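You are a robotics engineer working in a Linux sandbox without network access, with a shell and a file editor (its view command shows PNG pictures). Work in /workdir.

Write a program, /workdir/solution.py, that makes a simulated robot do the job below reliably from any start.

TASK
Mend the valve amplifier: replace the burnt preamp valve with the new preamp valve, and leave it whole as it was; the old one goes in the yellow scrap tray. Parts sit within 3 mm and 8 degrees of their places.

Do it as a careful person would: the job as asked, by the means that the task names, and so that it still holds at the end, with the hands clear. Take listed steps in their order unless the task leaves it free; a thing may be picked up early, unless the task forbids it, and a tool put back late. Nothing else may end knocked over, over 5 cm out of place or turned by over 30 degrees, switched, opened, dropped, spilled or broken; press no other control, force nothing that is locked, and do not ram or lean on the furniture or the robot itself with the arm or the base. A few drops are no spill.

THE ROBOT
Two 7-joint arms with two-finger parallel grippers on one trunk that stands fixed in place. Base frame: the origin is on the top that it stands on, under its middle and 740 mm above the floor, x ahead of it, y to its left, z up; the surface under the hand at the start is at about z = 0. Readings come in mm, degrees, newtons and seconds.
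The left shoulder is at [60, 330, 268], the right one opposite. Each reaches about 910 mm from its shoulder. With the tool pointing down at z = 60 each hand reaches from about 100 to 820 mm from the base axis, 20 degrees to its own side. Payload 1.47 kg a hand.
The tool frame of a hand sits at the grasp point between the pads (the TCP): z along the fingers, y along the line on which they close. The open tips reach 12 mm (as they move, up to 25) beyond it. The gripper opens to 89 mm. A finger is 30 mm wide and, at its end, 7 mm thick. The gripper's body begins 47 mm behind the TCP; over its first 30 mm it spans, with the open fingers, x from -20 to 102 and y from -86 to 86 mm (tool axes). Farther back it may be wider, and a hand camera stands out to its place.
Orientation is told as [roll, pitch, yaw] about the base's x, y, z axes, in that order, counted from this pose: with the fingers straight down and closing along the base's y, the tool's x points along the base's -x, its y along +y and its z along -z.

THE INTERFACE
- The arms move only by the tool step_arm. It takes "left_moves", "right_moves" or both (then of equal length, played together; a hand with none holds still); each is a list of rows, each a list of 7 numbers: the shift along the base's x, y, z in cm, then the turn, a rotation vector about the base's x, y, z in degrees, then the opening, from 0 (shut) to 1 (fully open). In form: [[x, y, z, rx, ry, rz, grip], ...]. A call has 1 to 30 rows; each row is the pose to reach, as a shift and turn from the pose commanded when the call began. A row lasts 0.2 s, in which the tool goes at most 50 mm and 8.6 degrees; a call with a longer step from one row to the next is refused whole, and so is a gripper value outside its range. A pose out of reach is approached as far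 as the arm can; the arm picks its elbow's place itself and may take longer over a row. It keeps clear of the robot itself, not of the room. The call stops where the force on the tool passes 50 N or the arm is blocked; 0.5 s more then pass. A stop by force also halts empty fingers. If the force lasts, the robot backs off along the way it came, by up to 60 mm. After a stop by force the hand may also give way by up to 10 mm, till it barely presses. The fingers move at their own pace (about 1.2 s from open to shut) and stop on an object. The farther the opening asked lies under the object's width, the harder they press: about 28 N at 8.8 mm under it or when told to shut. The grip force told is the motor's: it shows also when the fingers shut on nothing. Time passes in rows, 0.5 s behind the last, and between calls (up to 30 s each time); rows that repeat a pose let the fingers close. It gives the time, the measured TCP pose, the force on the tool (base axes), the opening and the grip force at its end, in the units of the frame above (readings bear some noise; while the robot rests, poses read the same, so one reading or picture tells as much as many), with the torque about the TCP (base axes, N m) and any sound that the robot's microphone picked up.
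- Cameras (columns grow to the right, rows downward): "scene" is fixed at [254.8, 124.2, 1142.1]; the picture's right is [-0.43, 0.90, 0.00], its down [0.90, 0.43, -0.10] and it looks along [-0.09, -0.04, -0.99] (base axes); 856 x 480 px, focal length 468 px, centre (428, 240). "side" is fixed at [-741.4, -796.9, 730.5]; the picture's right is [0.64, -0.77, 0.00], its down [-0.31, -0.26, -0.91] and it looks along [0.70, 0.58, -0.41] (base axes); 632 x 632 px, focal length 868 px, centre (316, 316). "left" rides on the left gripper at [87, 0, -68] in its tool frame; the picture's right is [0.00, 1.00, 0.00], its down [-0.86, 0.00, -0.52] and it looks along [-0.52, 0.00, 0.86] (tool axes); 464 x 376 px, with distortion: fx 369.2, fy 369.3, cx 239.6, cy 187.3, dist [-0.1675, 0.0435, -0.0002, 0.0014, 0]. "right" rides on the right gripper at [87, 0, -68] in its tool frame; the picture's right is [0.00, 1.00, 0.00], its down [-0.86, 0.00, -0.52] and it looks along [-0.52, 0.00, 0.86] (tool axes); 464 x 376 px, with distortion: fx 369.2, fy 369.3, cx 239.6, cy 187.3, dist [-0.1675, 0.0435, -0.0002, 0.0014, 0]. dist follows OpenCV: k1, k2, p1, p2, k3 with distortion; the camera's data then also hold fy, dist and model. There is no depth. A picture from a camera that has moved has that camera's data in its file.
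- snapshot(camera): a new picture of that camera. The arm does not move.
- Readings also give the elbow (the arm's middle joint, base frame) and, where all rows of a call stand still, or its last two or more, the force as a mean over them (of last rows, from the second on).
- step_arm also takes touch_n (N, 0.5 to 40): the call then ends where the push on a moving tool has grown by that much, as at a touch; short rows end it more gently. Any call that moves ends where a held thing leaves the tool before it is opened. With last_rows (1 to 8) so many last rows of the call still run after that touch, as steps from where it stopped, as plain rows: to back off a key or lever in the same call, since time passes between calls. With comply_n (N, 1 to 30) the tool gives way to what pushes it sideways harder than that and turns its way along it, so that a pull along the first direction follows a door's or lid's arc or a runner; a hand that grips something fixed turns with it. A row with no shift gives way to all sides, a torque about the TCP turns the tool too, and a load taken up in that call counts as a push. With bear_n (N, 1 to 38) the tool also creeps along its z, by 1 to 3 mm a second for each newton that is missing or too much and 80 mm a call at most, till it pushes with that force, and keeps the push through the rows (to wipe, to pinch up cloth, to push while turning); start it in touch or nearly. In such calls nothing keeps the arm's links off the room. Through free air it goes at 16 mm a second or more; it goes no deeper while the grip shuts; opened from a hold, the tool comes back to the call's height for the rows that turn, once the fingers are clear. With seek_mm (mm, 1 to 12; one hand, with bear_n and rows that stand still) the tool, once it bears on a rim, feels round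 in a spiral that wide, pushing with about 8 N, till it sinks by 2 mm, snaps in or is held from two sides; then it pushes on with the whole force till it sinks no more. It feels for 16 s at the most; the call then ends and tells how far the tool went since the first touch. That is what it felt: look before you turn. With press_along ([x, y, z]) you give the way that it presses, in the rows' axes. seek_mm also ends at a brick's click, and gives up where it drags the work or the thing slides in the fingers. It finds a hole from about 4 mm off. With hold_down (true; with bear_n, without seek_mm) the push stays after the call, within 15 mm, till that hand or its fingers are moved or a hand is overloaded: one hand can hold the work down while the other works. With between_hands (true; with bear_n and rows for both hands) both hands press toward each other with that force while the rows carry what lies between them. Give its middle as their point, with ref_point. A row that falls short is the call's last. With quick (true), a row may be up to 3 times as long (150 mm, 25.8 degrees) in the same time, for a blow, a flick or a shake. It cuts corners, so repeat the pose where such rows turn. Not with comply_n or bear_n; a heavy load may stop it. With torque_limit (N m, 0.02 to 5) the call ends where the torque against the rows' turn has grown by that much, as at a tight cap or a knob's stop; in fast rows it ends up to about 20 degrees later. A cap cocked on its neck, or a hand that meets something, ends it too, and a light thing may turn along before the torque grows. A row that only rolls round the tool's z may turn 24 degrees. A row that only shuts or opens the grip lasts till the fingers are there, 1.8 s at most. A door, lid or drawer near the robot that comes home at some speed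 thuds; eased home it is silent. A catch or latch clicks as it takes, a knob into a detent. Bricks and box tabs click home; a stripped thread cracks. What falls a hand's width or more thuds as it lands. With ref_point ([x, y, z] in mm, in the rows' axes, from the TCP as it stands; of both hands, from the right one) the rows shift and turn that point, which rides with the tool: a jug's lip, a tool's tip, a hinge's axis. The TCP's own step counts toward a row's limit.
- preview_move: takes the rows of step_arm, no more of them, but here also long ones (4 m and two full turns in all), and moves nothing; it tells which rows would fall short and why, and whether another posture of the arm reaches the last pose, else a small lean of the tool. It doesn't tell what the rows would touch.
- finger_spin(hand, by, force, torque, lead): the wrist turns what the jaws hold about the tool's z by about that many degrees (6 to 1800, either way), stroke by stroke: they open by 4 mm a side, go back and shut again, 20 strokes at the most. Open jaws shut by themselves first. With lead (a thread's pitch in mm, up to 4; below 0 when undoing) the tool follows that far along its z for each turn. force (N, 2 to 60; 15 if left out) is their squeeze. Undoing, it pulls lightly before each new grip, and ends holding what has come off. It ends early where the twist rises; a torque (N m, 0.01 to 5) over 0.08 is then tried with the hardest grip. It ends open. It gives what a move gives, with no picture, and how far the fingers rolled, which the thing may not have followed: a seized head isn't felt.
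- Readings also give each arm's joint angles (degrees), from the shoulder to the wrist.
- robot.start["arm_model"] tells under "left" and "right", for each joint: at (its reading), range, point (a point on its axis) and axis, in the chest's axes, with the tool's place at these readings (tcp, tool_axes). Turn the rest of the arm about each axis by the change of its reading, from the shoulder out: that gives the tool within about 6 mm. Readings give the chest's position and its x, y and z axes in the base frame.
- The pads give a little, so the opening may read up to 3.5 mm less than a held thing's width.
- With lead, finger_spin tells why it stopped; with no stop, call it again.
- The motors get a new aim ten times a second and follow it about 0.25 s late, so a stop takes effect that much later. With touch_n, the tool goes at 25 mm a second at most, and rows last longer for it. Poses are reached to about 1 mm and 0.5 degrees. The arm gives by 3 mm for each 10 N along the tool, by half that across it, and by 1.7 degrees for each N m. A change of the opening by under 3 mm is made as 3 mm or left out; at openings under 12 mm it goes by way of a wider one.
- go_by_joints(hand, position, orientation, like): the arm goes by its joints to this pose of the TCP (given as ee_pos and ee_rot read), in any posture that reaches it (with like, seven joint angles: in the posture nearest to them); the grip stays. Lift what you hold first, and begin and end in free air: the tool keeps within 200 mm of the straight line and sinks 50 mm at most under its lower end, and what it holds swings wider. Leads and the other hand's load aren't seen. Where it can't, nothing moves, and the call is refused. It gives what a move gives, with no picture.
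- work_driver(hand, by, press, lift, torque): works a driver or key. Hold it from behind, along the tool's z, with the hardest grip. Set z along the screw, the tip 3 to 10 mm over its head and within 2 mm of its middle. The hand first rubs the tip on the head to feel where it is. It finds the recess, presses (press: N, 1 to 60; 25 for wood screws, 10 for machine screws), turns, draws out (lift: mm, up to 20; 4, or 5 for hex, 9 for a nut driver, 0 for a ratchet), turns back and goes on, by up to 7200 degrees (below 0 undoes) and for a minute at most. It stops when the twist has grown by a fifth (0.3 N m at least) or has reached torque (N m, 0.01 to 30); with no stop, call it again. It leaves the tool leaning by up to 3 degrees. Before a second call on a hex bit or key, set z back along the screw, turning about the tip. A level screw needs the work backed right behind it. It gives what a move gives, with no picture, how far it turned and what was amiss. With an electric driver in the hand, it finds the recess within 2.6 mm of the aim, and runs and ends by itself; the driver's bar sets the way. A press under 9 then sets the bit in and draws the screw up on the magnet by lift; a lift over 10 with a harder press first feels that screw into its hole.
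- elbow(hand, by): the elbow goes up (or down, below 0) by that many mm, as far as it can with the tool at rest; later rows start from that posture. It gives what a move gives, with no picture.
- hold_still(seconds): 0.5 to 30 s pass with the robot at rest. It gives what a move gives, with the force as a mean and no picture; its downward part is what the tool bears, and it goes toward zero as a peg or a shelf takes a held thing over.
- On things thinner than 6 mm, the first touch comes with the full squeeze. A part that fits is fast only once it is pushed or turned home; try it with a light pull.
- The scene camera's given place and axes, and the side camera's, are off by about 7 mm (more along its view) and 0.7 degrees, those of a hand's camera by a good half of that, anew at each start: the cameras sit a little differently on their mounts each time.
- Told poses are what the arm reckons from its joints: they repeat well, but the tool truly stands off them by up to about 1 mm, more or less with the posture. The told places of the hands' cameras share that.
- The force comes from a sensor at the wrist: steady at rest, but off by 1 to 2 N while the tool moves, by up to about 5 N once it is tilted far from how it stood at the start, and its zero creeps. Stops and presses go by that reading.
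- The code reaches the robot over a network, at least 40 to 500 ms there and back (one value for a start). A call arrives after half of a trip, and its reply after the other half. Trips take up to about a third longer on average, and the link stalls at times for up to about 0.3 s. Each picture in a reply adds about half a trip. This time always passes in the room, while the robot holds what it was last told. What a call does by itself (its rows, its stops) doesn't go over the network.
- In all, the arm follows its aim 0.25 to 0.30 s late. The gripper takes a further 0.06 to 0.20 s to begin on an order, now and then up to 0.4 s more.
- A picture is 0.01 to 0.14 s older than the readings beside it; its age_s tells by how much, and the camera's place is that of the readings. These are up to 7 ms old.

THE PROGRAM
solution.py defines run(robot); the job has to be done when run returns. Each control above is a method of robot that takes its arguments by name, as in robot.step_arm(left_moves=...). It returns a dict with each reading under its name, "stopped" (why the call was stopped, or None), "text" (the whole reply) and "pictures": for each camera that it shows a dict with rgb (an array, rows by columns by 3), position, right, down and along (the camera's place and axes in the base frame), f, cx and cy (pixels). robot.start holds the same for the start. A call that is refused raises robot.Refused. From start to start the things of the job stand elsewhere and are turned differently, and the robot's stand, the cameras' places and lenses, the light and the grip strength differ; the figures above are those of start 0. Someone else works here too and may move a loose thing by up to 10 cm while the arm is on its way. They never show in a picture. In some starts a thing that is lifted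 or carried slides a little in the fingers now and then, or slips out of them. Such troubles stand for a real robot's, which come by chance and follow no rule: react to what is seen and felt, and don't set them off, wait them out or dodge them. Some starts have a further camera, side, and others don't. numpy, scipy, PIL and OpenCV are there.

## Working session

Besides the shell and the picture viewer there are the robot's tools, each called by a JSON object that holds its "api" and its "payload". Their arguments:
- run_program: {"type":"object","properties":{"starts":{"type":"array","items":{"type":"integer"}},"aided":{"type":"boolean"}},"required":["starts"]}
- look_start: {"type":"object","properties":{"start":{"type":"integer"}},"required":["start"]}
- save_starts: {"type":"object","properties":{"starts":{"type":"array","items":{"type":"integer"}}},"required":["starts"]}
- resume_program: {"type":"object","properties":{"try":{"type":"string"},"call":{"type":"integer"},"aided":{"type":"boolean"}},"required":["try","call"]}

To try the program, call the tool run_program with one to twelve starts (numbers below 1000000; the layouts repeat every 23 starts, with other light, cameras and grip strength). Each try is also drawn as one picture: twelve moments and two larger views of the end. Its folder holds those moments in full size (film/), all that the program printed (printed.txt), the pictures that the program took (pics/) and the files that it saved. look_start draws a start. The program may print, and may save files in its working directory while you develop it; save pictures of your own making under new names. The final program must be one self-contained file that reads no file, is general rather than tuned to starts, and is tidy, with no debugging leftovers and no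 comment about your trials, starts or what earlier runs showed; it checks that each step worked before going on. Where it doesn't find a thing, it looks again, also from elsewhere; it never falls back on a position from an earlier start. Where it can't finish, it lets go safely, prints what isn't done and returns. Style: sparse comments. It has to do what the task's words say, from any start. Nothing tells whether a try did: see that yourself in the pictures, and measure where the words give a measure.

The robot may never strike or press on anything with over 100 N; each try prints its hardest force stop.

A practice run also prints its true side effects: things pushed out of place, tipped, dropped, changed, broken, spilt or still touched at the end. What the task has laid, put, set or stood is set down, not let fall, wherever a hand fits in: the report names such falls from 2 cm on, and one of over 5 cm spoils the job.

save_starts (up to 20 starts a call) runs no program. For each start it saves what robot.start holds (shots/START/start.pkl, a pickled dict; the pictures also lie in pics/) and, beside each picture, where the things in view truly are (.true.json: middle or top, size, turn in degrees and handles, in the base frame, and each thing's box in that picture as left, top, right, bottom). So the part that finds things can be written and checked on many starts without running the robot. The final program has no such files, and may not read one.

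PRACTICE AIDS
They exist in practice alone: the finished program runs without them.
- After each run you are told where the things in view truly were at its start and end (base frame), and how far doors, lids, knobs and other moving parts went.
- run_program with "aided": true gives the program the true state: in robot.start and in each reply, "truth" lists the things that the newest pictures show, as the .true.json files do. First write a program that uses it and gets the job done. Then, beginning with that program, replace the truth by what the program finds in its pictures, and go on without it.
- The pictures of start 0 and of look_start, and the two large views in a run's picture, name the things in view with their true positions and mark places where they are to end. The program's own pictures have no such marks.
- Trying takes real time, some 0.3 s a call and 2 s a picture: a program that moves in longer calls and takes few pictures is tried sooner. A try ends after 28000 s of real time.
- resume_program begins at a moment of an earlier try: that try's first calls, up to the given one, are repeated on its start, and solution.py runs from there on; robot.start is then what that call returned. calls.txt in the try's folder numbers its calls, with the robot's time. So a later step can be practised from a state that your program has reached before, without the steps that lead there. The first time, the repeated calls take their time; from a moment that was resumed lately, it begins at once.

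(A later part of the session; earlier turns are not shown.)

```bash
cd /workdir/dev && ls -la && wc -l p*.py rodlab.py && cat mk.sh && cat p1_core.py
```

```text
total 152
drwxr-xr-x 2 agent agent  4096 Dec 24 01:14 .
drwxr-xr-x 8 agent agent  4096 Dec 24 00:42 ..
-rw-r--r-- 1 agent agent  6047 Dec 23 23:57 a1.py
-rw-r--r-- 1 agent agent   586 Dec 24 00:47 a2.py
-rw-r--r-- 1 agent agent  2999 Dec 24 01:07 a3.py
-rw-r--r-- 1 agent agent  1457 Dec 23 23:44 arm.py
-rw-r--r-- 1 agent agent  2301 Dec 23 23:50 base.py
-rw-r--r-- 1 agent agent  1458 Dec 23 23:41 cam.py
-rw-r--r-- 1 agent agent  1802 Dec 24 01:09 cases.py
-rw-r--r-- 1 agent agent  1840 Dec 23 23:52 dbg.py
-rw-r--r-- 1 agent agent  2255 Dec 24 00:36 ds.py
-rw-r--r-- 1 agent agent   871 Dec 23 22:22 e1.py
-rw-r--r-- 1 agent agent  1676 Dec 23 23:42 e2.py
-rw-r--r-- 1 agent agent  1503 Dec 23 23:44 e3.py
-rw-r--r-- 1 agent agent  1110 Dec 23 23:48 e4.py
-rw-r--r-- 1 agent agent   559 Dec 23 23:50 e5.py
-rw-r--r-- 1 agent agent  2552 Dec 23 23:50 kin.py
-rwxr-xr-x 1 agent agent   305 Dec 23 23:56 lg.sh
-rwxr-xr-x 1 agent agent   138 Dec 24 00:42 mk.sh
-rw-r--r-- 1 agent agent   819 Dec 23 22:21 mont.py
-rw-r--r-- 1 agent agent  6340 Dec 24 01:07 p1_core.py
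-rw-r--r-- 1 agent agent  7202 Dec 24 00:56 p2_view.py
-rw-r--r-- 1 agent agent  4332 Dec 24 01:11 p3_room.py
-rw-r--r-- 1 agent agent  2525 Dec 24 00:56 p3_sparts.py
-rw-r--r-- 1 agent agent 13797 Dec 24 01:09 p4_job.py
-rw-r--r-- 1 agent agent    11 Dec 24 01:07 q.py
-rw-r--r-- 1 agent agent  5451 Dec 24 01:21 rodlab.py
-rw-r--r-- 1 agent agent   720 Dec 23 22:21 summ.py
-rw-r--r-- 1 agent agent   785 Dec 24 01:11 t_map.py
-rw-r--r-- 1 agent agent  2636 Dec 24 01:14 train1.py
  160 p1_core.py
  140 p2_view.py
   96 p3_room.py
   57 p3_sparts.py
  261 p4_job.py
   97 rodlab.py
  811 total
#!/bin/bash
cd /workdir/dev; cat p1_core.py p2_view.py p3_*.py p4_job.py dbg.py $1 > ../solution.py; python3 -m py_compile ../solution.py
import copy
from itertools import product

import cv2
import numpy as np
from scipy import ndimage
from scipy.spatial.transform import Rotation

UP = np.array([0., 0., 1.])
DOWN = np.diag([-1., 1., -1.])
OPEN = 88.9
DECK = 60.
HOVER = 42.
TALL = 800.
LIGHTER, REDDER, WARMER = np.array([[.3, .5, .2], [.7, -.7, 0], [.7, .1, -.6]])


class Trouble(Exception):
    pass


def unit(v):
    return v / np.linalg.norm(v, axis=-1, keepdims=True)


def spin(rotvec):
    return cv2.Rodrigues(np.radians(np.asarray(rotvec, float)))[0]


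def rotvec(M):
    return Rotation.from_matrix(M).as_rotvec(degrees=True)


def wrap(deg):
    return (deg + 180) % 360 - 180


def bearing(v):
    return np.degrees(np.arctan2(v[1], v[0]))


def tool(yaw, pitch=0., roll=0.):
    return spin([0, 0, yaw]) @ spin([0, pitch, 0]) @ spin([roll, 0, 0]) @ DOWN


def swing_twist(T):
    axis = np.cross(-UP, T[:, 2])
    swing = axis / max(np.linalg.norm(axis), 1e-9) * np.degrees(np.arccos(np.clip(-T[2, 2], -1, 1)))
    return swing, bearing((spin(-swing) @ T @ DOWN)[:, 0])


class Arm:
    def __init__(self, robot, side):
        self.robot, self.side = robot, side
        start = robot.start
        model, chest = start['arm_model'][side], np.array(start['chest position'])
        self.at, self.limits = np.array(model['at']), np.array(model['range'])
        self.points, self.axes = np.array(model['point']) + chest, unit(np.array(model['axis']))
        self.tcp = np.array(model['tcp']) + chest
        self.tool_axes = Rotation.from_matrix(np.array(model['tool_axes']).T).as_matrix()
        self.shoulder = self.points[0]
        self.grip = OPEN
        self.read(start)
        self.p, self.T = self.pos, self.rot

    def read(self, reply):
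        get = lambda key: np.array(reply[f'{self.side}_{key}'], float)
        self.pos, self.force, self.moment = get('ee_pos'), get('contact_force'), get('moment')
        self.rot = tool(*get('ee_rot')[::-1])
        self.width, self.joints = float(get('grip_width')), get('joint angles')
        self.text = reply['text']

    def forward(self, q):
        M, t, points, axes = np.eye(3), np.zeros(3), [], []
        for point, axis, angle in zip(self.points, self.axes, q - self.at):
            points.append(M @ point + t)
            axes.append(M @ axis)
            Q = spin(axis * angle)
            t, M = t + M @ (point - Q @ point), M @ Q
        return M @ self.tcp + t, M @ self.tool_axes, np.array(points), np.array(axes)

    def wrist_angle(self, p, T):
        return wrap(swing_twist(T)[1] - 180 - bearing(p - self.shoulder))

    def posture(self, p, T):
        """Elbow-up joint angles for a pose, or None."""
        sign = self.axes[0, 2]
        q = np.array([sign * bearing(p - self.shoulder), -20, 0, 130, 0, 90, -sign * self.wrist_angle(p, T)])
        for i in range(45):
            x, M, points, axes = self.forward(q)
            error = np.r_[(p - x) / 300, cv2.Rodrigues(T @ M.T)[0].ravel()]
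            J = np.r_[np.cross(axes, x - points).T / 300, axes.T]
            inverse = J.T @ np.linalg.inv(J @ J.T + 1e-4 * np.eye(6))
            relax = -np.radians(q) * [0, 0, .5, 0, .15, 0, 0] * (i < 35)
            dq = inverse @ error + (np.eye(7) - inverse @ J) @ relax
            dq *= min(1, .3 / max(abs(dq).max(), 1e-9))
            q = np.clip(q + np.degrees(dq), self.limits[:, 0] + 3, self.limits[:, 1] - 3)
        return q if np.linalg.norm(error) < 2e-3 else None

    def path(self, p0, T0, p, T, step, turn):
        """Poses along a line; the wrist turns the way that keeps it inside its range."""
        (s0, w0), (s1, _) = swing_twist(T0), swing_twist(T)
        around = wrap(bearing(p - self.shoulder) - bearing(p0 - self.shoulder))
        twist = self.wrist_angle(p, T) - self.wrist_angle(p0, T0) + around
        n = int(max(np.linalg.norm(p - p0) / step, np.hypot(twist, np.linalg.norm(s1 - s0)) / turn)) + 1
        return [(p0 + (p - p0) * k, spin(s0 + (s1 - s0) * k) @ tool(w0 + twist * k)) for k in np.arange(1, n + 1) / n]

    def rows(self, poses):
        rows, last = [], np.zeros(3)
        for p, T in poses:
            turn = rotvec(T @ self.T.T)
            last = turn - 360 * unit(turn) if np.linalg.norm(turn - last) > 200 else turn
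            rows.append([*map(float, np.r_[(p - self.p) / 10, last]), self.grip / OPEN])
        return rows

    def play(self, poses, **options):
        reply = self.robot.step_arm(**{f'{self.side}_moves': self.rows(poses)}, **options)
        self.read(reply)
        done = not reply['stopped'] and 'out of reach' not in self.text
        if done and 'bear_n' not in options:
            self.p, self.T = poses[-1]
        else:
            self.p = self.pos
            if np.linalg.norm(rotvec(poses[-1][1] @ self.T.T)) > .01:
                self.T = self.rot
        return done

    def follow(self, poses, **options):
        return all(self.play(poses[i:i + 22], **options) for i in range(0, len(poses), 22))

    def move(self, p=None, T=None, grip=None, step=25, rest=0, **options):
        self.grip = self.grip if grip is None else float(grip)
        poses = self.path(self.p, self.T, self.p if p is None else p, self.T if T is None else T, step, 7.5)
        return self.follow(poses + poses[-1:] * rest, **options)

    def reaches(self, poses):
        poses = poses[::-1 - len(poses) // 30][::-1]
        try:
            return 'every row is in reach' in self.robot.preview_move(**{f'{self.side}_moves': self.rows(poses)})['text']
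        except self.robot.Refused:
            return False

    def raise_elbow(self):
        if abs(self.joints[2]) > 35:
            try:
                self.read(self.robot.elbow(hand=self.side, by=120))
            except self.robot.Refused:
                pass

    def by_joints(self, p, T, q):
        angles = Rotation.from_matrix(T @ DOWN).as_euler('xyz', degrees=True)
        try:
            reply = self.robot.go_by_joints(hand=self.side, position=[*map(float, p)],
                                            orientation=[*map(float, angles)], like=[*map(float, q)])
        except self.robot.Refused:
            return False
        self.read(reply)
        done = not reply['stopped'] and np.linalg.norm(self.pos - p) < 5
        self.p, self.T = (np.array(p, float), T) if done else (self.pos, self.rot)
        return done
```

```bash
cd /workdir/dev && cat p2_view.py && cat p3_room.py
```

```text
def line(a, b, n=10):
    return np.linspace(np.array(a, float), np.array(b, float), n)


def frame(axis):
    """Axes, as columns, whose z is the given direction and whose y is level."""
    level = unit(np.cross(UP, axis) + [1e-9, 2e-9, 0])
    return np.c_[np.cross(level, axis), level, axis]


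def circle(centre, axis, radius, n=28):
    angle = np.arange(n) * 2 * np.pi / n
    return centre + radius * np.c_[np.cos(angle), np.sin(angle)] @ frame(axis)[:, :2].T


def sample(image, uv):
    flat = np.float32(uv).reshape(-1, 1, 2)
    parts = [cv2.remap(image, flat[i:i + 32000], None, cv2.INTER_LINEAR, borderMode=cv2.BORDER_CONSTANT)
             for i in range(0, len(flat), 32000)]
    return np.concatenate(parts).reshape(uv.shape[:-1] + image.shape[2:])


def tip_reach(opening):
    return np.interp(opening, [0, 20, 42, 65, OPEN], [25.3, 25.6, 24.2, 20, 12])


def hand_boxes(opening):
    """The hand as boxes (low corner, high corner) in tool axes; the first six are the fingers."""
    y, z = opening / 2, tip_reach(opening)
    finger = [([-16, y, z - 42], [16, y + 7.5, z]), ([-9, y, z - 45], [9, y + 13, z - 12]),
              ([-21, y + 3, z - 58], [21, y + 22, z - 36])]
    links = [([-19, y + 3, z - 66], [19, y + 34, z - 52]), ([-19, 10, -68], [19, y + 46, z - 64])]
    mirror = lambda boxes: [([a[0], -b[1], a[2]], [b[0], -a[1], b[2]]) for a, b in boxes]
    body = [([-25, -55, -110], [25, 55, -47]), ([-38, -45, -300], [45, 45, -75]), ([-58, -18, -125], [0, 18, -85]),
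            ([40, -20, -115], [75, 20, -85]), ([75, -16, -105], [113, 16, -68])]
    return np.array(finger + mirror(finger) + links + mirror(links) + body, float)


def box_points(low, high, step):
    axes = [np.linspace(a, b, int((b - a) / step) + 2) for a, b in zip(low, high)]
    points = np.stack(np.meshgrid(*axes), -1).reshape(-1, 3)
    return points[((points == low) | (points == high)).any(1)]


def camera_axes(picture):
    return np.array([picture[key] for key in ('right', 'down', 'along')], float).T


def light_and_hue(rgb):
    logs = np.log(np.float32(rgb) + 10)
    return logs @ np.float32(LIGHTER), logs[..., ::2] - logs[..., 1:2]


class View:
    """A hand-camera picture, taken at the tool pose p, T; mount is the camera's place and axes on the tool."""

    def __init__(self, picture, p, T, mount, opening, grey=0.):
        self.K = np.array([[picture['f'], 0, picture['cx']], [0, picture.get('fy', picture['f']), picture['cy']], [0, 0, 1]])
        self.dist = np.array(picture.get('dist', np.zeros(5)), float)
        self.p, self.T, self.opening = p, T, opening
        self.eye, self.axes = p + T @ mount[0], T @ mount[1]
        self.rgb = cv2.GaussianBlur(np.float32(picture['rgb']), (0, 0), .7)
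        self.light, self.hue = light_and_hue(self.rgb)
        self.hue -= grey
        self.clear = np.ones_like(self.light)
        for low, high in hand_boxes(opening)[:6]:
            corners = self.pixel(self.p + box_points(low, high, 15) @ self.T.T)
            cv2.fillConvexPoly(self.clear, cv2.convexHull(np.int32(corners.round())), 0)
        self.clear = cv2.erode(self.clear, np.ones((5, 5)), borderValue=0)

    def pixel(self, points):
        x, y, z = np.moveaxis((points - self.eye) @ self.axes, -1, 0)
        x, y = x / np.maximum(z, 1), y / np.maximum(z, 1)
        k1, k2, p1, p2, k3 = self.dist
        r = np.minimum(x * x + y * y, 1.2)
        scale = 1 + r * (k1 + r * (k2 + r * k3)) + 2 * (p1 * y + p2 * x)
        return np.stack([x * scale + p2 * r, y * scale + p1 * r], -1) * self.K.diagonal()[:2] + self.K[:2, 2]

    def on_plane(self, uv, z):
        flat = cv2.undistortPoints(np.float64(uv).reshape(-1, 1, 2), self.K, self.dist)[:, 0]
        rays = np.c_[flat, np.ones(len(flat))] @ self.axes.T
        return self.eye + rays * (z - self.eye[2]) / np.minimum(rays[:, 2:], -.05)

    def mask(self, colour):
        red, blue = self.hue[..., 0], self.hue[..., 1]
        return {'red': (red > .13) & (blue > -.15), 'wood': (red > .05) & (blue < -.18) & (blue > -.5),
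                'yellow': (red > .05) & (blue < -.48), 'green': red < -.25,
                'grey': (abs(red) < .09) & (abs(blue) < .14)}[colour]

    def edges(self, uv, colour, reach):
        """The strongest edge across each point of a curve; colour, if known, is what grows toward its left."""
        normals = unit(np.gradient(uv, axis=0))[:, ::-1] * [1, -1]
        steps = np.arange(-reach - 1, reach + 1.1, .5)
        across = uv[:, None] + steps[:, None] * normals[:, None]
        profile = np.sqrt(sample(self.rgb, across))
        change = profile[:, 2:] - profile[:, :-2]
        strength = np.sqrt((change ** 2).mean(-1)) if colour is None else change @ colour
        best = strength[:, 1:-1].argmax(1) + 1
        before, peak, after = (strength[np.arange(len(uv)), best + i] for i in (-1, 0, 1))
        shift = steps[best + 1] + np.clip((after - before) / 4 / np.maximum(2 * peak - before - after, 1e-6), -.3, .3)
        seen = sample(self.clear, across[:, 2:-2]).min(1) > .5
        weight = np.clip(peak / .3 - .25, 0, 1) * (peak >= np.maximum(before, after))
        return normals, uv + shift[:, None] * normals, weight * seen, seen


def fit(views, outline, guess, spread, reaches=(7, 4, 2, 2)):
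    """Pulls a model's outline onto the edges in the pictures; also tells the share of it that met an edge."""
    guess = x = np.array(guess, float)
    trace = lambda x: [(view, view.pixel(points), colour) for view in views for points, colour in outline(x, view)]
    for reach in reaches:
        found = [view.edges(uv, colour, reach) for view, uv, colour in trace(x)]
        normals, targets, weights, seen = map(np.concatenate, zip(*found))
        gaps = lambda x: ((np.concatenate([uv for _, uv, _ in trace(x)]) - targets) * normals).sum(1)
        gap, step = gaps(x), np.zeros(len(x))
        J = np.array([gaps(x + nudge) - gap for nudge in np.diag(spread) / 100]).T * 100
        for _ in range(6):
            JW = J.T * weights / (1 + (4 * (gap + J @ step) / reach) ** 2)
            step = -np.linalg.solve(JW @ J + np.eye(len(x)), JW @ gap + (x - guess) / spread)
        x = x + step * spread
    return x, (weights * (abs(gaps(x)) < 1)).sum() / max(seen.sum(), len(seen) / 2)


def measure_mount(pictures, told):
    """Where the camera really sits on the hand, from the outline of the open fingers."""
    mean = dict(pictures[0], rgb=np.mean([np.sqrt(np.float32(picture['rgb'])) for picture in pictures], 0) ** 2)
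    view = View(mean, np.zeros(3), np.eye(3), told, OPEN)
    view.clear[1:-1, 1:-1] = 1
    edges = [line([15.4, 6.9, -5], [15.4, 6.9, 8]), line([15.4, 5.3, 10.8], [15.4, 3, 10.8], 6),
             line([11, 0, 11.85], [-11, 0, 11.85]), line([-14.9, 0, 7], [-14.9, 0, -3], 6)]
    mount = lambda x: (told[0] + x[:3], spin(x[3:]) @ told[1])

    def outline(x, view):
        eye, axes = mount(x)
        return [(told[0] + ((edge + [0, OPEN / 2, 0]) * [1, side, 1] - eye) @ axes @ told[1].T, -side * LIGHTER)
                for side in (1, -1) for edge in edges]

    x, share = fit([view], outline, np.zeros(6), [8, 8, 8, .4, .4, .4], (30, 22, 15, 10, 6, 3, 2, 2))
    return mount(x) if share > .7 else None


class Pose:
    """A place on the table and a turn about the vertical."""

    def __init__(self, x, y, yaw):
        self.p, self.yaw, self.R = np.array([x, y, 0.]), yaw, spin([0, 0, yaw])

    def __call__(self, points):
        return self.p + np.asarray(points, float) @ self.R.T

    def moved(self, x, y, yaw=0.):
        return Pose(*self([x, y, 0])[:2], self.yaw + yaw)


class Room:
    """Height maps of the things on the table."""
    CELL, CORNER = 3., np.array([-210., -570.])

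    def __init__(self):
        self.xy = self.CORNER + self.CELL * np.moveaxis(np.mgrid[:300, :480], 0, -1)
        self.things, self.top = {}, np.zeros(self.xy.shape[:2])
        self.bare = self.top > 0

    def block(self, pose, half, height):
        return height * (abs((self.xy - pose.p[:2]) @ pose.R[:2, :2]) < np.add(half, 1.5)).all(-1)

    def disc(self, centre, radius, height):
        return height * (np.linalg.norm(self.xy - centre[:2], axis=-1) < radius + 1.5)

    def put(self, name, *shapes):
        self.things[name] = np.max([0 * self.top, *shapes], 0)
        self.top = np.max(list(self.things.values()), 0)

    def cells(self, points):
        index = np.rint((points[..., :2] - self.CORNER) / self.CELL).astype(int)
        return tuple(np.moveaxis(np.clip(index, 0, np.subtract(self.top.shape, 1)), -1, 0))

    def stamp(self, part):
        points, heights = part.p + part.points(2) @ part.R.T, 0 * self.top
        np.maximum.at(heights, self.cells(points), points[:, 2])
        self.put(part.name, heights)

    def at(self, points):
        return self.top[self.cells(points)]

    def without(self, part):
        rest = copy.copy(self)
        rest.things = dict(self.things)
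        rest.put(part.name)
        return rest

    def depth(self, points):
        return (self.at(points) - points[..., 2]).max(-1)

    def in_sight(self, eye, points):
        steps = np.arange(12, 230, 12)[:, None]
        return self.depth(points[..., None, :] + unit(eye - points)[..., None, :] * steps) < 0

    def spread(self, view, image, z):
        """A picture laid out on the level z, and where it shows that level."""
        uv = view.pixel(np.dstack([self.xy, np.full(self.top.shape, z)]))
        seen = sample(view.clear, uv)
        return sample(np.float32(image), uv) * seen, seen

    def match(self, views, colour, z, half):
        """The rectangle that holds the most of a colour, with the least of it round about."""
        shown, seen = np.sum([self.spread(view, view.mask(colour), z) for view in views], 0)
        shown = shown / np.maximum(seen, 1)
        n = int(np.hypot(*half) / self.CELL) + 8
        offsets = self.CELL * np.moveaxis(np.mgrid[-n:n + 1, -n:n + 1], 0, -1)
        best = -1, None
        for yaw in range(-90, 90, 4):
            beyond = (abs(offsets @ spin([0, 0, yaw])[:2, :2]) - half).max(-1)
            inner = np.clip(.5 - beyond / self.CELL, 0, 1)
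            outer = (beyond < 15) - inner
            score = cv2.filter2D(shown, -1, inner / inner.sum() - .3 * outer / outer.sum())
            if score.max() > best[0]:
                best = score.max(), Pose(*self.xy.reshape(-1, 2)[score.argmax()], yaw)
        return best

    def scan(self, views, shoulders):
        """Marks the bare table, and as a steep mound whatever is large and paper white."""
        level = np.median([view.light[view.mask('grey')] for view in views][0])
        bare, paper = np.zeros((2,) + self.top.shape, bool)
        for view in views:
            calm = np.hypot(*np.gradient(cv2.GaussianBlur(view.light, (0, 0), 1))) < .035
            bare |= self.spread(view, view.mask('grey') & calm & (abs(view.light - level) < .45), 0)[0] > .9
            paper |= self.spread(view, view.light > level + .5, 0)[0] > .5
        self.bare = ndimage.binary_closing(bare, iterations=1)
        paper &= ~self.bare & (self.xy[..., 0] > shoulders[0][0] + 180) & (self.top == 0)
        labels, count = ndimage.label(ndimage.binary_opening(paper))
        sheets = np.zeros(self.top.shape, np.uint8)
        for label in np.flatnonzero(np.bincount(labels.ravel())[1:] > 400) + 1:
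            cv2.fillConvexPoly(sheets, cv2.convexHull(np.int32(np.argwhere(labels == label)[:, ::-1])), 1)
        self.put('leaflet', np.minimum(ndimage.distance_transform_edt(sheets) * self.CELL * 3, 280))
```

```bash
cd /workdir/dev && cat p3_sparts.py && cat p4_job.py
```

```text
class Part:
    """A loose part: p is the middle of its foot, the columns of R are its own axes, z toward its head."""

    def __init__(self, name, width, boxes):
        self.name, self.width, self.boxes = name, width, np.array(boxes, float)
        self.length = self.boxes[..., 2].max()
        self.p, self.R = np.zeros(3), np.eye(3)

    def points(self, step, margin=0):
        return np.concatenate([box_points(low - margin, high + margin, step) for low, high in self.boxes])

    def middle(self):
        return self.p + self.R[:, 2] * self.length / 2

    def upright(self):
        return self.R[2, 2] > .985


class Cage(Part):
    ROOF = 87

    def __init__(self):
        super().__init__('cage', 12, [([-33, -92, 0], [33, 92, self.ROOF]), ([-14, -111, 0], [14, 111, 4]),
                                      ([-6, -25, self.ROOF], [6, 25, 110])])

    def grasps(self):
        return [(0, self.p + self.R[:, 2] * 116, self.R @ tool(yaw)) for yaw in (90, 270)]


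class Rod(Part):
    def __init__(self, name, width, length):
        super().__init__(name, width, [([-width / 2, -width / 2, 0], [width / 2, width / 2, length])])
        self.stripe = None

    def grasps(self):
        """Cost, place and axes of the tool; it is cheap to hold a rod so that it can be stood up."""
        options, axis = [], self.R[:, 2]
        shank = self.p + np.arange(10, self.length - 12)[:, None] * axis
        start = 0 if self.stripe is None else bearing(-self.stripe @ self.R)
        for lean in (0, -12, -24, -36, -46, 15, 30, 45, 58, 68, 90, -90, 135):
            for yaw in np.arange(0, 360, 15) + start * self.upright():
                T = self.R @ tool(yaw, lean)
                tilt = np.degrees(np.arccos(np.clip(-T[2, 2], -1, 1)))
                if tilt > 50 or abs(T[2, 1]) > .45:
                    continue
                cost = np.hypot(lean, tilt) + 40 * abs(T[2, 1]) + 100 * (not -47 < lean < 70)
                cost += 0 if self.stripe is None else 3 * (1 - T[:, 0] @ self.stripe)
                for along in (self.length - 20, self.length - 31):
                    for back in range(14, 30, 3):
                        p = self.p + axis * along - T[:, 2] * back
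                        x, _, z = ((shank - p) @ T).T
                        covered = ((abs(x) < 14) & (z < 23) & (z > -10)).sum()
                        if covered >= 12:
                            options.append((cost + (self.length - 20 - along) / 4 + back / 2 + max(18 - covered, 0), p, T))
        return options


def block_outline(pose, half, low, top, view, colour, n=9):
    """What bounds a block seen from above: a side's lower edge if it faces the eye, else its upper edge."""
    corners = np.array([[1, -1], [1, 1], [-1, 1], [-1, -1], [1, -1]]) * half
    eye = ((view.eye - pose.p) @ pose.R)[:2]
    facing = np.r_[eye, -eye] > np.r_[half, half]
    heights = np.where(facing, low, top)
    return [(pose(line([*corners[i], z], [*corners[i + 1], z], n + 2)[1:-1]), colour) for i, z in enumerate(heights)]


def amp_outline(x, view):
    amp = Pose(*x)
    chassis = block_outline(amp.moved(29.5, 0), (70.5, 139.5), [0, 0, DECK, 0], DECK, view, REDDER, 14)
    return chassis + [(circle(amp([71.5, -7.7, 111.4]), UP, 13.9), LIGHTER)]


class Job:
    def __init__(self, robot):
        self.robot, self.room = robot, Room()
        self.arm, self.other = Arm(robot, 'left'), Arm(robot, 'right')
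        picture, arm = robot.start['pictures']['left'], self.arm
        self.told = arm.rot.T @ (picture['position'] - arm.pos), arm.rot.T @ camera_axes(picture)
        self.mount, self.grey = self.told, 0.
        self.cage, self.shield = Cage(), Rod('shield', 26, 57)
        self.old, self.new = Rod('burnt valve', 21, 54), Rod('new valve', 21, 54)
        self.held = self.in_hand = None
        self.floor = 300
        room, origin = self.room, Pose(0, 0, 0)
        room.put('robot', room.disc(arm.shoulder, 62, 900), room.disc(self.other.shoulder, 62, 900),
                 room.disc(origin.p, 46, 45), room.block(origin.moved(-9, 0), (81, 25), 100),
                 room.block(origin.moved(-100, 0), (90, 25), 900))

    def take(self):
        picture = self.robot.snapshot(camera='left')['pictures']['left']
        return picture, self.arm.pos, camera_axes(picture) @ self.told[1].T

    def view(self):
        return View(*self.take(), self.mount, self.arm.width, self.grey)

    def hull(self, opening, margin):
        """Points on the hand in tool axes; its body gets a wider margin than the fingers."""
        return np.concatenate([box_points(low - margin - 3 * (i > 5), high + margin + 3 * (i > 5), 9 if i < 6 else 18)
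                               for i, (low, high) in enumerate(hand_boxes(opening))])

    def route(self, p, T):
        """Rows to a pose that pass over the things on the table and round the robot's own columns."""
        arm, held = self.arm, self.held
        hull = self.hull(held.width if held else arm.grip, 10)
        if held:
            hull = np.r_[hull, self.in_hand[0] + held.points(9, 10) @ self.in_hand[1].T]
        poses = [(arm.p, arm.T)] + arm.path(arm.p, arm.T, p, T, 8, 2.5)
        share = np.linspace(0, 1, len(poses))
        floor = self.floor if np.linalg.norm((p - arm.p)[:2]) > 50 else 0
        outward = unit(((p + arm.p) / 2 - arm.shoulder) * [1, 1, 0])
        tracks = []
        for bow in (0, 40, 80, 130, -40):
            track = np.array([q for q, _ in poses]) + bow * np.sin(np.pi * share)[:, None] * outward
            points = np.array([q + hull @ R.T for q, (_, R) in zip(track, poses)])
            heights = self.room.at(points)
            column = heights > TALL
            lift = np.maximum((np.maximum(heights * ~column, floor) - points[..., 2]).max(1), 0)
            tracks.append((column.sum() / 5 + abs(bow) / 4 + lift.max(), track, lift))
        for _, track, lift in sorted(tracks, key=lambda option: option[0])[:2]:
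            away = abs(np.arange(len(poses)) - np.arange(len(poses))[:, None])
            track[:, 2] = (track[:, 2] + lift - 8 * np.maximum(away - 2, 0)).max(1)
            fine = [(q, R) for q, (_, R) in zip(track, poses)]
            fine = arm.path(arm.p, arm.T, *fine[0], 8, 2.5) + fine + arm.path(*fine[-1], p, T, 8, 2.5)
            rows, step = [(arm.p, arm.T)], 28 if held else 42
            for pose, (q, R) in zip(fine, fine[1:]):
                if np.linalg.norm(q - rows[-1][0]) > step or np.linalg.norm(rotvec(R @ rows[-1][1].T)) > 8:
                    rows.append(pose)
            yield rows[1:] + [(p, T)] * 2

    def travel(self, p, T, then=None):
        """Goes to a pose if there is a way, and if the pose then is in reach from there."""
        self.arm.raise_elbow()
        for rows in self.route(np.array(p, float), T):
            if self.arm.reaches(rows + ([] if then is None else [(then, T)])):
                self.check(self.arm.follow(rows), 'the arm was stopped on its way')
                return True
        return False

    def check(self, good, trouble):
        if not good:
            raise Trouble(trouble)

    def aim(self, target, yaw, distance, pitch=0.):
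        T = tool(yaw, pitch)
        return target - T @ (self.mount[0] + distance * self.mount[1][:, 2]), T

    def look_round(self, target, distance, count=3):
        """Views of a point from sides as different as the room allows."""
        arm, room, hull, options = self.arm, self.room, self.hull(self.arm.grip, 10), []
        ring = circle(target, UP, 6, 4)
        ring[:, 2] = np.maximum(ring[:, 2], np.minimum(room.at(ring), target[2] + 35))
        for side in range(0, 360, 15):
            for farther, skew, slant in product((0, 45, 100), (0, 35, -35), (30, 21, 40)):
                eye, T = target + spin([0, 0, side]) @ spin([0, -slant, 0]) @ UP * (distance + farther), tool(side + skew)
                p = eye - T @ self.mount[0]
                if (abs(arm.wrist_angle(p, T)) < 150 and room.in_sight(eye, ring).all()
                        and room.depth(p + hull @ T.T) < 0):
                    options.append((arm.wrist_angle(p, T) - skew, p, T))
                    break
        if not options:
            return []
        angles = np.array([option[0] for option in options])
        span = min(np.ptp(angles), 75 * (count - 1))
        now = arm.wrist_angle(arm.p, arm.T)
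        middle = np.clip(now, angles.min() + span / 2, angles.max() - span / 2)
        views, used = [], []
        for wanted in middle + np.linspace(-.5, .5, count) * span * (1 if now < middle else -1):
            for _ in range(min(8, len(options))):
                options.sort(key=lambda option: abs(option[0] - wanted) + sum(abs(option[0] - a) < 35 for a in used) * 150)
                angle, p, T = options.pop(0)
                if self.travel(p, T):
                    views.append(self.view())
                    used.append(angle)
                    break
        return views

    def park_other_arm(self):
        for q in ([100, -30, -100, 95, 0, 70, -90], [150, -10, -168, 80, 0, 75, -90]):
            self.other.by_joints(*self.other.forward(np.array(q, float))[:2], q)

    def survey(self):
        arm, shots = self.arm, []
        self.park_other_arm()
        arm.move(arm.p + UP * max(400 - arm.p[2], 0), grip=OPEN)
        for x, y, yaw in ((230, 470, 180), (230, 100, 180), (210, -200, 180)):
            p, T = self.aim(np.array([x, y, 0.]), yaw, 560, 20)
            q = arm.posture(p, T)
            if (q is not None and arm.by_joints(p, T, q)) or self.travel(p, T):
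                shots.append(self.take())
        self.mount = measure_mount([shot[0] for shot in shots], self.told)
        self.grey = np.median([light_and_hue(shot[0]['rgb'])[1] for shot in shots], (0, 1, 2))
        self.map_table([View(*shot, self.mount, OPEN, self.grey) for shot in shots])

    def map_table(self, views):
        room = self.room
        self.find_amp(views)
        self.find_tray(views)
        score, self.board = room.match(views, 'green', 12, (44, 39))
        room.put('board', room.block(self.board, (50, 45), 12), room.disc(self.board.p, 20, 21))
        room.scan(views, [self.arm.shoulder])
        self.floor = 65

    def find_amp(self, views):
        room = self.room
        score, chassis = room.match(views, 'red', 50, (72, 142))
        guesses = [chassis.moved(0, 0, turn).moved(-29.5, 0) for turn in (0, 180)]
        x, share = max((fit(views, amp_outline, [*guess.p[:2], guess.yaw], [10, 10, 4], (12, 8, 5, 3, 2))
                        for guess in guesses), key=lambda result: result[1])
        self.amp = amp = Pose(*x)
        log('amp', score, x, share)
        room.put('amp', room.block(amp.moved(29.5, 0), (70.5, 140), DECK), room.block(amp.moved(-48, 19), (9, 36), 45),
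                 room.block(amp.moved(71.5, 80), (23, 36), 119), room.block(amp.moved(72, -88), (21, 27), 112),
                 room.disc(amp([71.5, -7.7, 0]), 14, 112), *(room.disc(amp([0, y, 0]), 4, 80) for y in (-101, 101)),
                 *(room.disc(amp([0, y, 0]), r, z - drop) for y, z in ((0, 139), (-56, 131)) for r, drop in ((3, 0), (10, 8))))
        self.cage.p, self.cage.R = amp([0, 0, DECK]), amp.R
        room.stamp(self.cage)

    def find_tray(self, views):
        room = self.room
        score, self.tray = room.match(views, 'yellow', 18, (65, 50))
        log('tray', score, self.tray.p, self.tray.yaw)
        room.put('tray', room.block(self.tray, (66, 51), 26) - room.block(self.tray, (55, 40), 22))

    def reach_for(self, part):
        """Brings the open hand over the best grip that the room allows, and returns its place."""
        arm, room, hull = self.arm, self.room.without(part), self.hull(self.arm.grip, 1.5)
        tried = []
        effort = lambda p, T: abs(arm.wrist_angle(p, T) - arm.wrist_angle(arm.p, arm.T)) / 400
        for _, p, T in sorted(part.grasps(), key=lambda grasp: grasp[0] + effort(*grasp[1:])):
            if (abs(arm.wrist_angle(p, T)) < 165 and not any(np.allclose(T, other) for other in tried)
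                    and room.depth(p + hull @ T.T) < 0):
                if self.travel(p + HOVER * UP, T, then=p):
                    return p
                tried.append(T)
                if len(tried) > 40:
                    break
        raise Trouble(f'the {part.name} is out of reach')

    def take_hold(self, part, p):
        arm = self.arm
        arm.move(p, step=5, rest=1, touch_n=4)
        self.check(np.linalg.norm(arm.pos - p) < 4, f'the fingers met something over the {part.name}')
        arm.move(grip=0)
        self.check(abs(arm.width - part.width) < 3, f'the fingers missed the {part.name}')
        self.held, self.in_hand = part, (arm.T.T @ (part.p - arm.p), arm.T.T @ part.R)
        self.room.put(part.name)

    def lift(self, height):
        arm = self.arm
        self.check(arm.follow([(arm.p + UP * z, arm.T) for z in np.r_[2:16:2, 20:height:8, height]]),
                   f'the {self.held.name} did not come up')

    def pose_for(self, p, R):
        """The tool pose that brings the held part to a pose."""
        T = R @ self.in_hand[1].T
        return p - T @ self.in_hand[0], T

    def let_go(self):
        arm, part = self.arm, self.held
        part.p, part.R = arm.pos + arm.T @ self.in_hand[0], arm.T @ self.in_hand[1]
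        arm.move(grip=part.width + 14)
        self.held = None
        self.room.stamp(part)
        arm.move(arm.p + UP * HOVER, step=12, rest=1)

    def lower(self, p, force, play=7):
        """Goes down until the held part touches; tells whether that was at the right height."""
        arm = self.arm
        arm.move(p - UP * play, step=3, touch_n=force)
        self.check(arm.width > self.held.width - 3, f'the {self.held.name} slipped out')
        return 'changed by as much' in arm.text and abs(arm.pos[2] - p[2]) < play

    def free_spots(self, half, near):
        """Places on the bare table for a rectangle in line with the amplifier, the handiest first."""
        room = self.room
        taken = ~room.bare | (room.top > 0)
        n = int(np.hypot(*half) / room.CELL) + 1
        offsets = room.CELL * np.moveaxis(np.mgrid[-n:n + 1, -n:n + 1], 0, -1)
        inside = np.float32((abs(offsets @ self.amp.R[:2, :2]) <= half).all(-1))
        blocked = cv2.filter2D(np.float32(taken), -1, inside)
        elbow_room = ndimage.distance_transform_edt(room.top < 40) * room.CELL
        reach = np.linalg.norm(room.xy - self.arm.shoulder[:2], axis=-1)
        cost = np.linalg.norm(room.xy - near[:2], axis=-1) + 4 * np.maximum(95 - elbow_room, 0) + 5 * blocked
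        cost += 1e3 * ((reach < 215) | (reach > 700) | (room.xy[..., 0] < 100))
        for _ in range(6):
            spot = room.xy.reshape(-1, 2)[cost.argmin()]
            yield np.r_[spot, 0]
            cost[np.linalg.norm(room.xy - spot, axis=-1) < 50] = 1e6

    def poses_down(self, spot):
        """Tool poses that stand the held part on a spot, or lay it there if it can't be stood from this grip."""
        arm, part = self.arm, self.held
        if part is self.cage:
            return [self.pose_for(spot, self.amp.R)]
        x, _, z = self.in_hand[1][:, 2]
        lean = np.degrees(np.arctan2(x, -z))
        T = tool(0, lean if -50 < lean < 72 else lean - 90 * np.sign(lean))
        R = T @ self.in_hand[1]
        rise = 0 if R[2, 2] > .7 else part.width / 2
        return [self.pose_for(spot + UP * rise - spin([0, 0, yaw]) @ R[:, 2] * [1, 1, 0] * part.length / 2, spin([0, 0, yaw]) @ R)
                for yaw in range(0, 360, 20)]

    def set_down(self, spots):
        arm, part = self.arm, self.held
        hull = self.hull(part.width + 14, 1)
        effort = lambda pose: abs(arm.wrist_angle(*pose) - arm.wrist_angle(arm.p, arm.T)) + abs(arm.wrist_angle(*pose)) / 2
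        for spot in spots:
            poses = [(p, T) for p, T in self.poses_down(spot)
                     if abs(arm.wrist_angle(p, T)) < 160 and self.room.depth(p + UP * 3 + hull @ T.T) < 0]
            for p, T in sorted(poses, key=effort)[:6]:
                if self.travel(p + UP * 14, T, then=p):
                    if self.lower(p, 2):
                        return self.let_go()
                    arm.move(p + UP * HOVER)
                    break
        raise Trouble(f'there is no place for the {part.name}')
```

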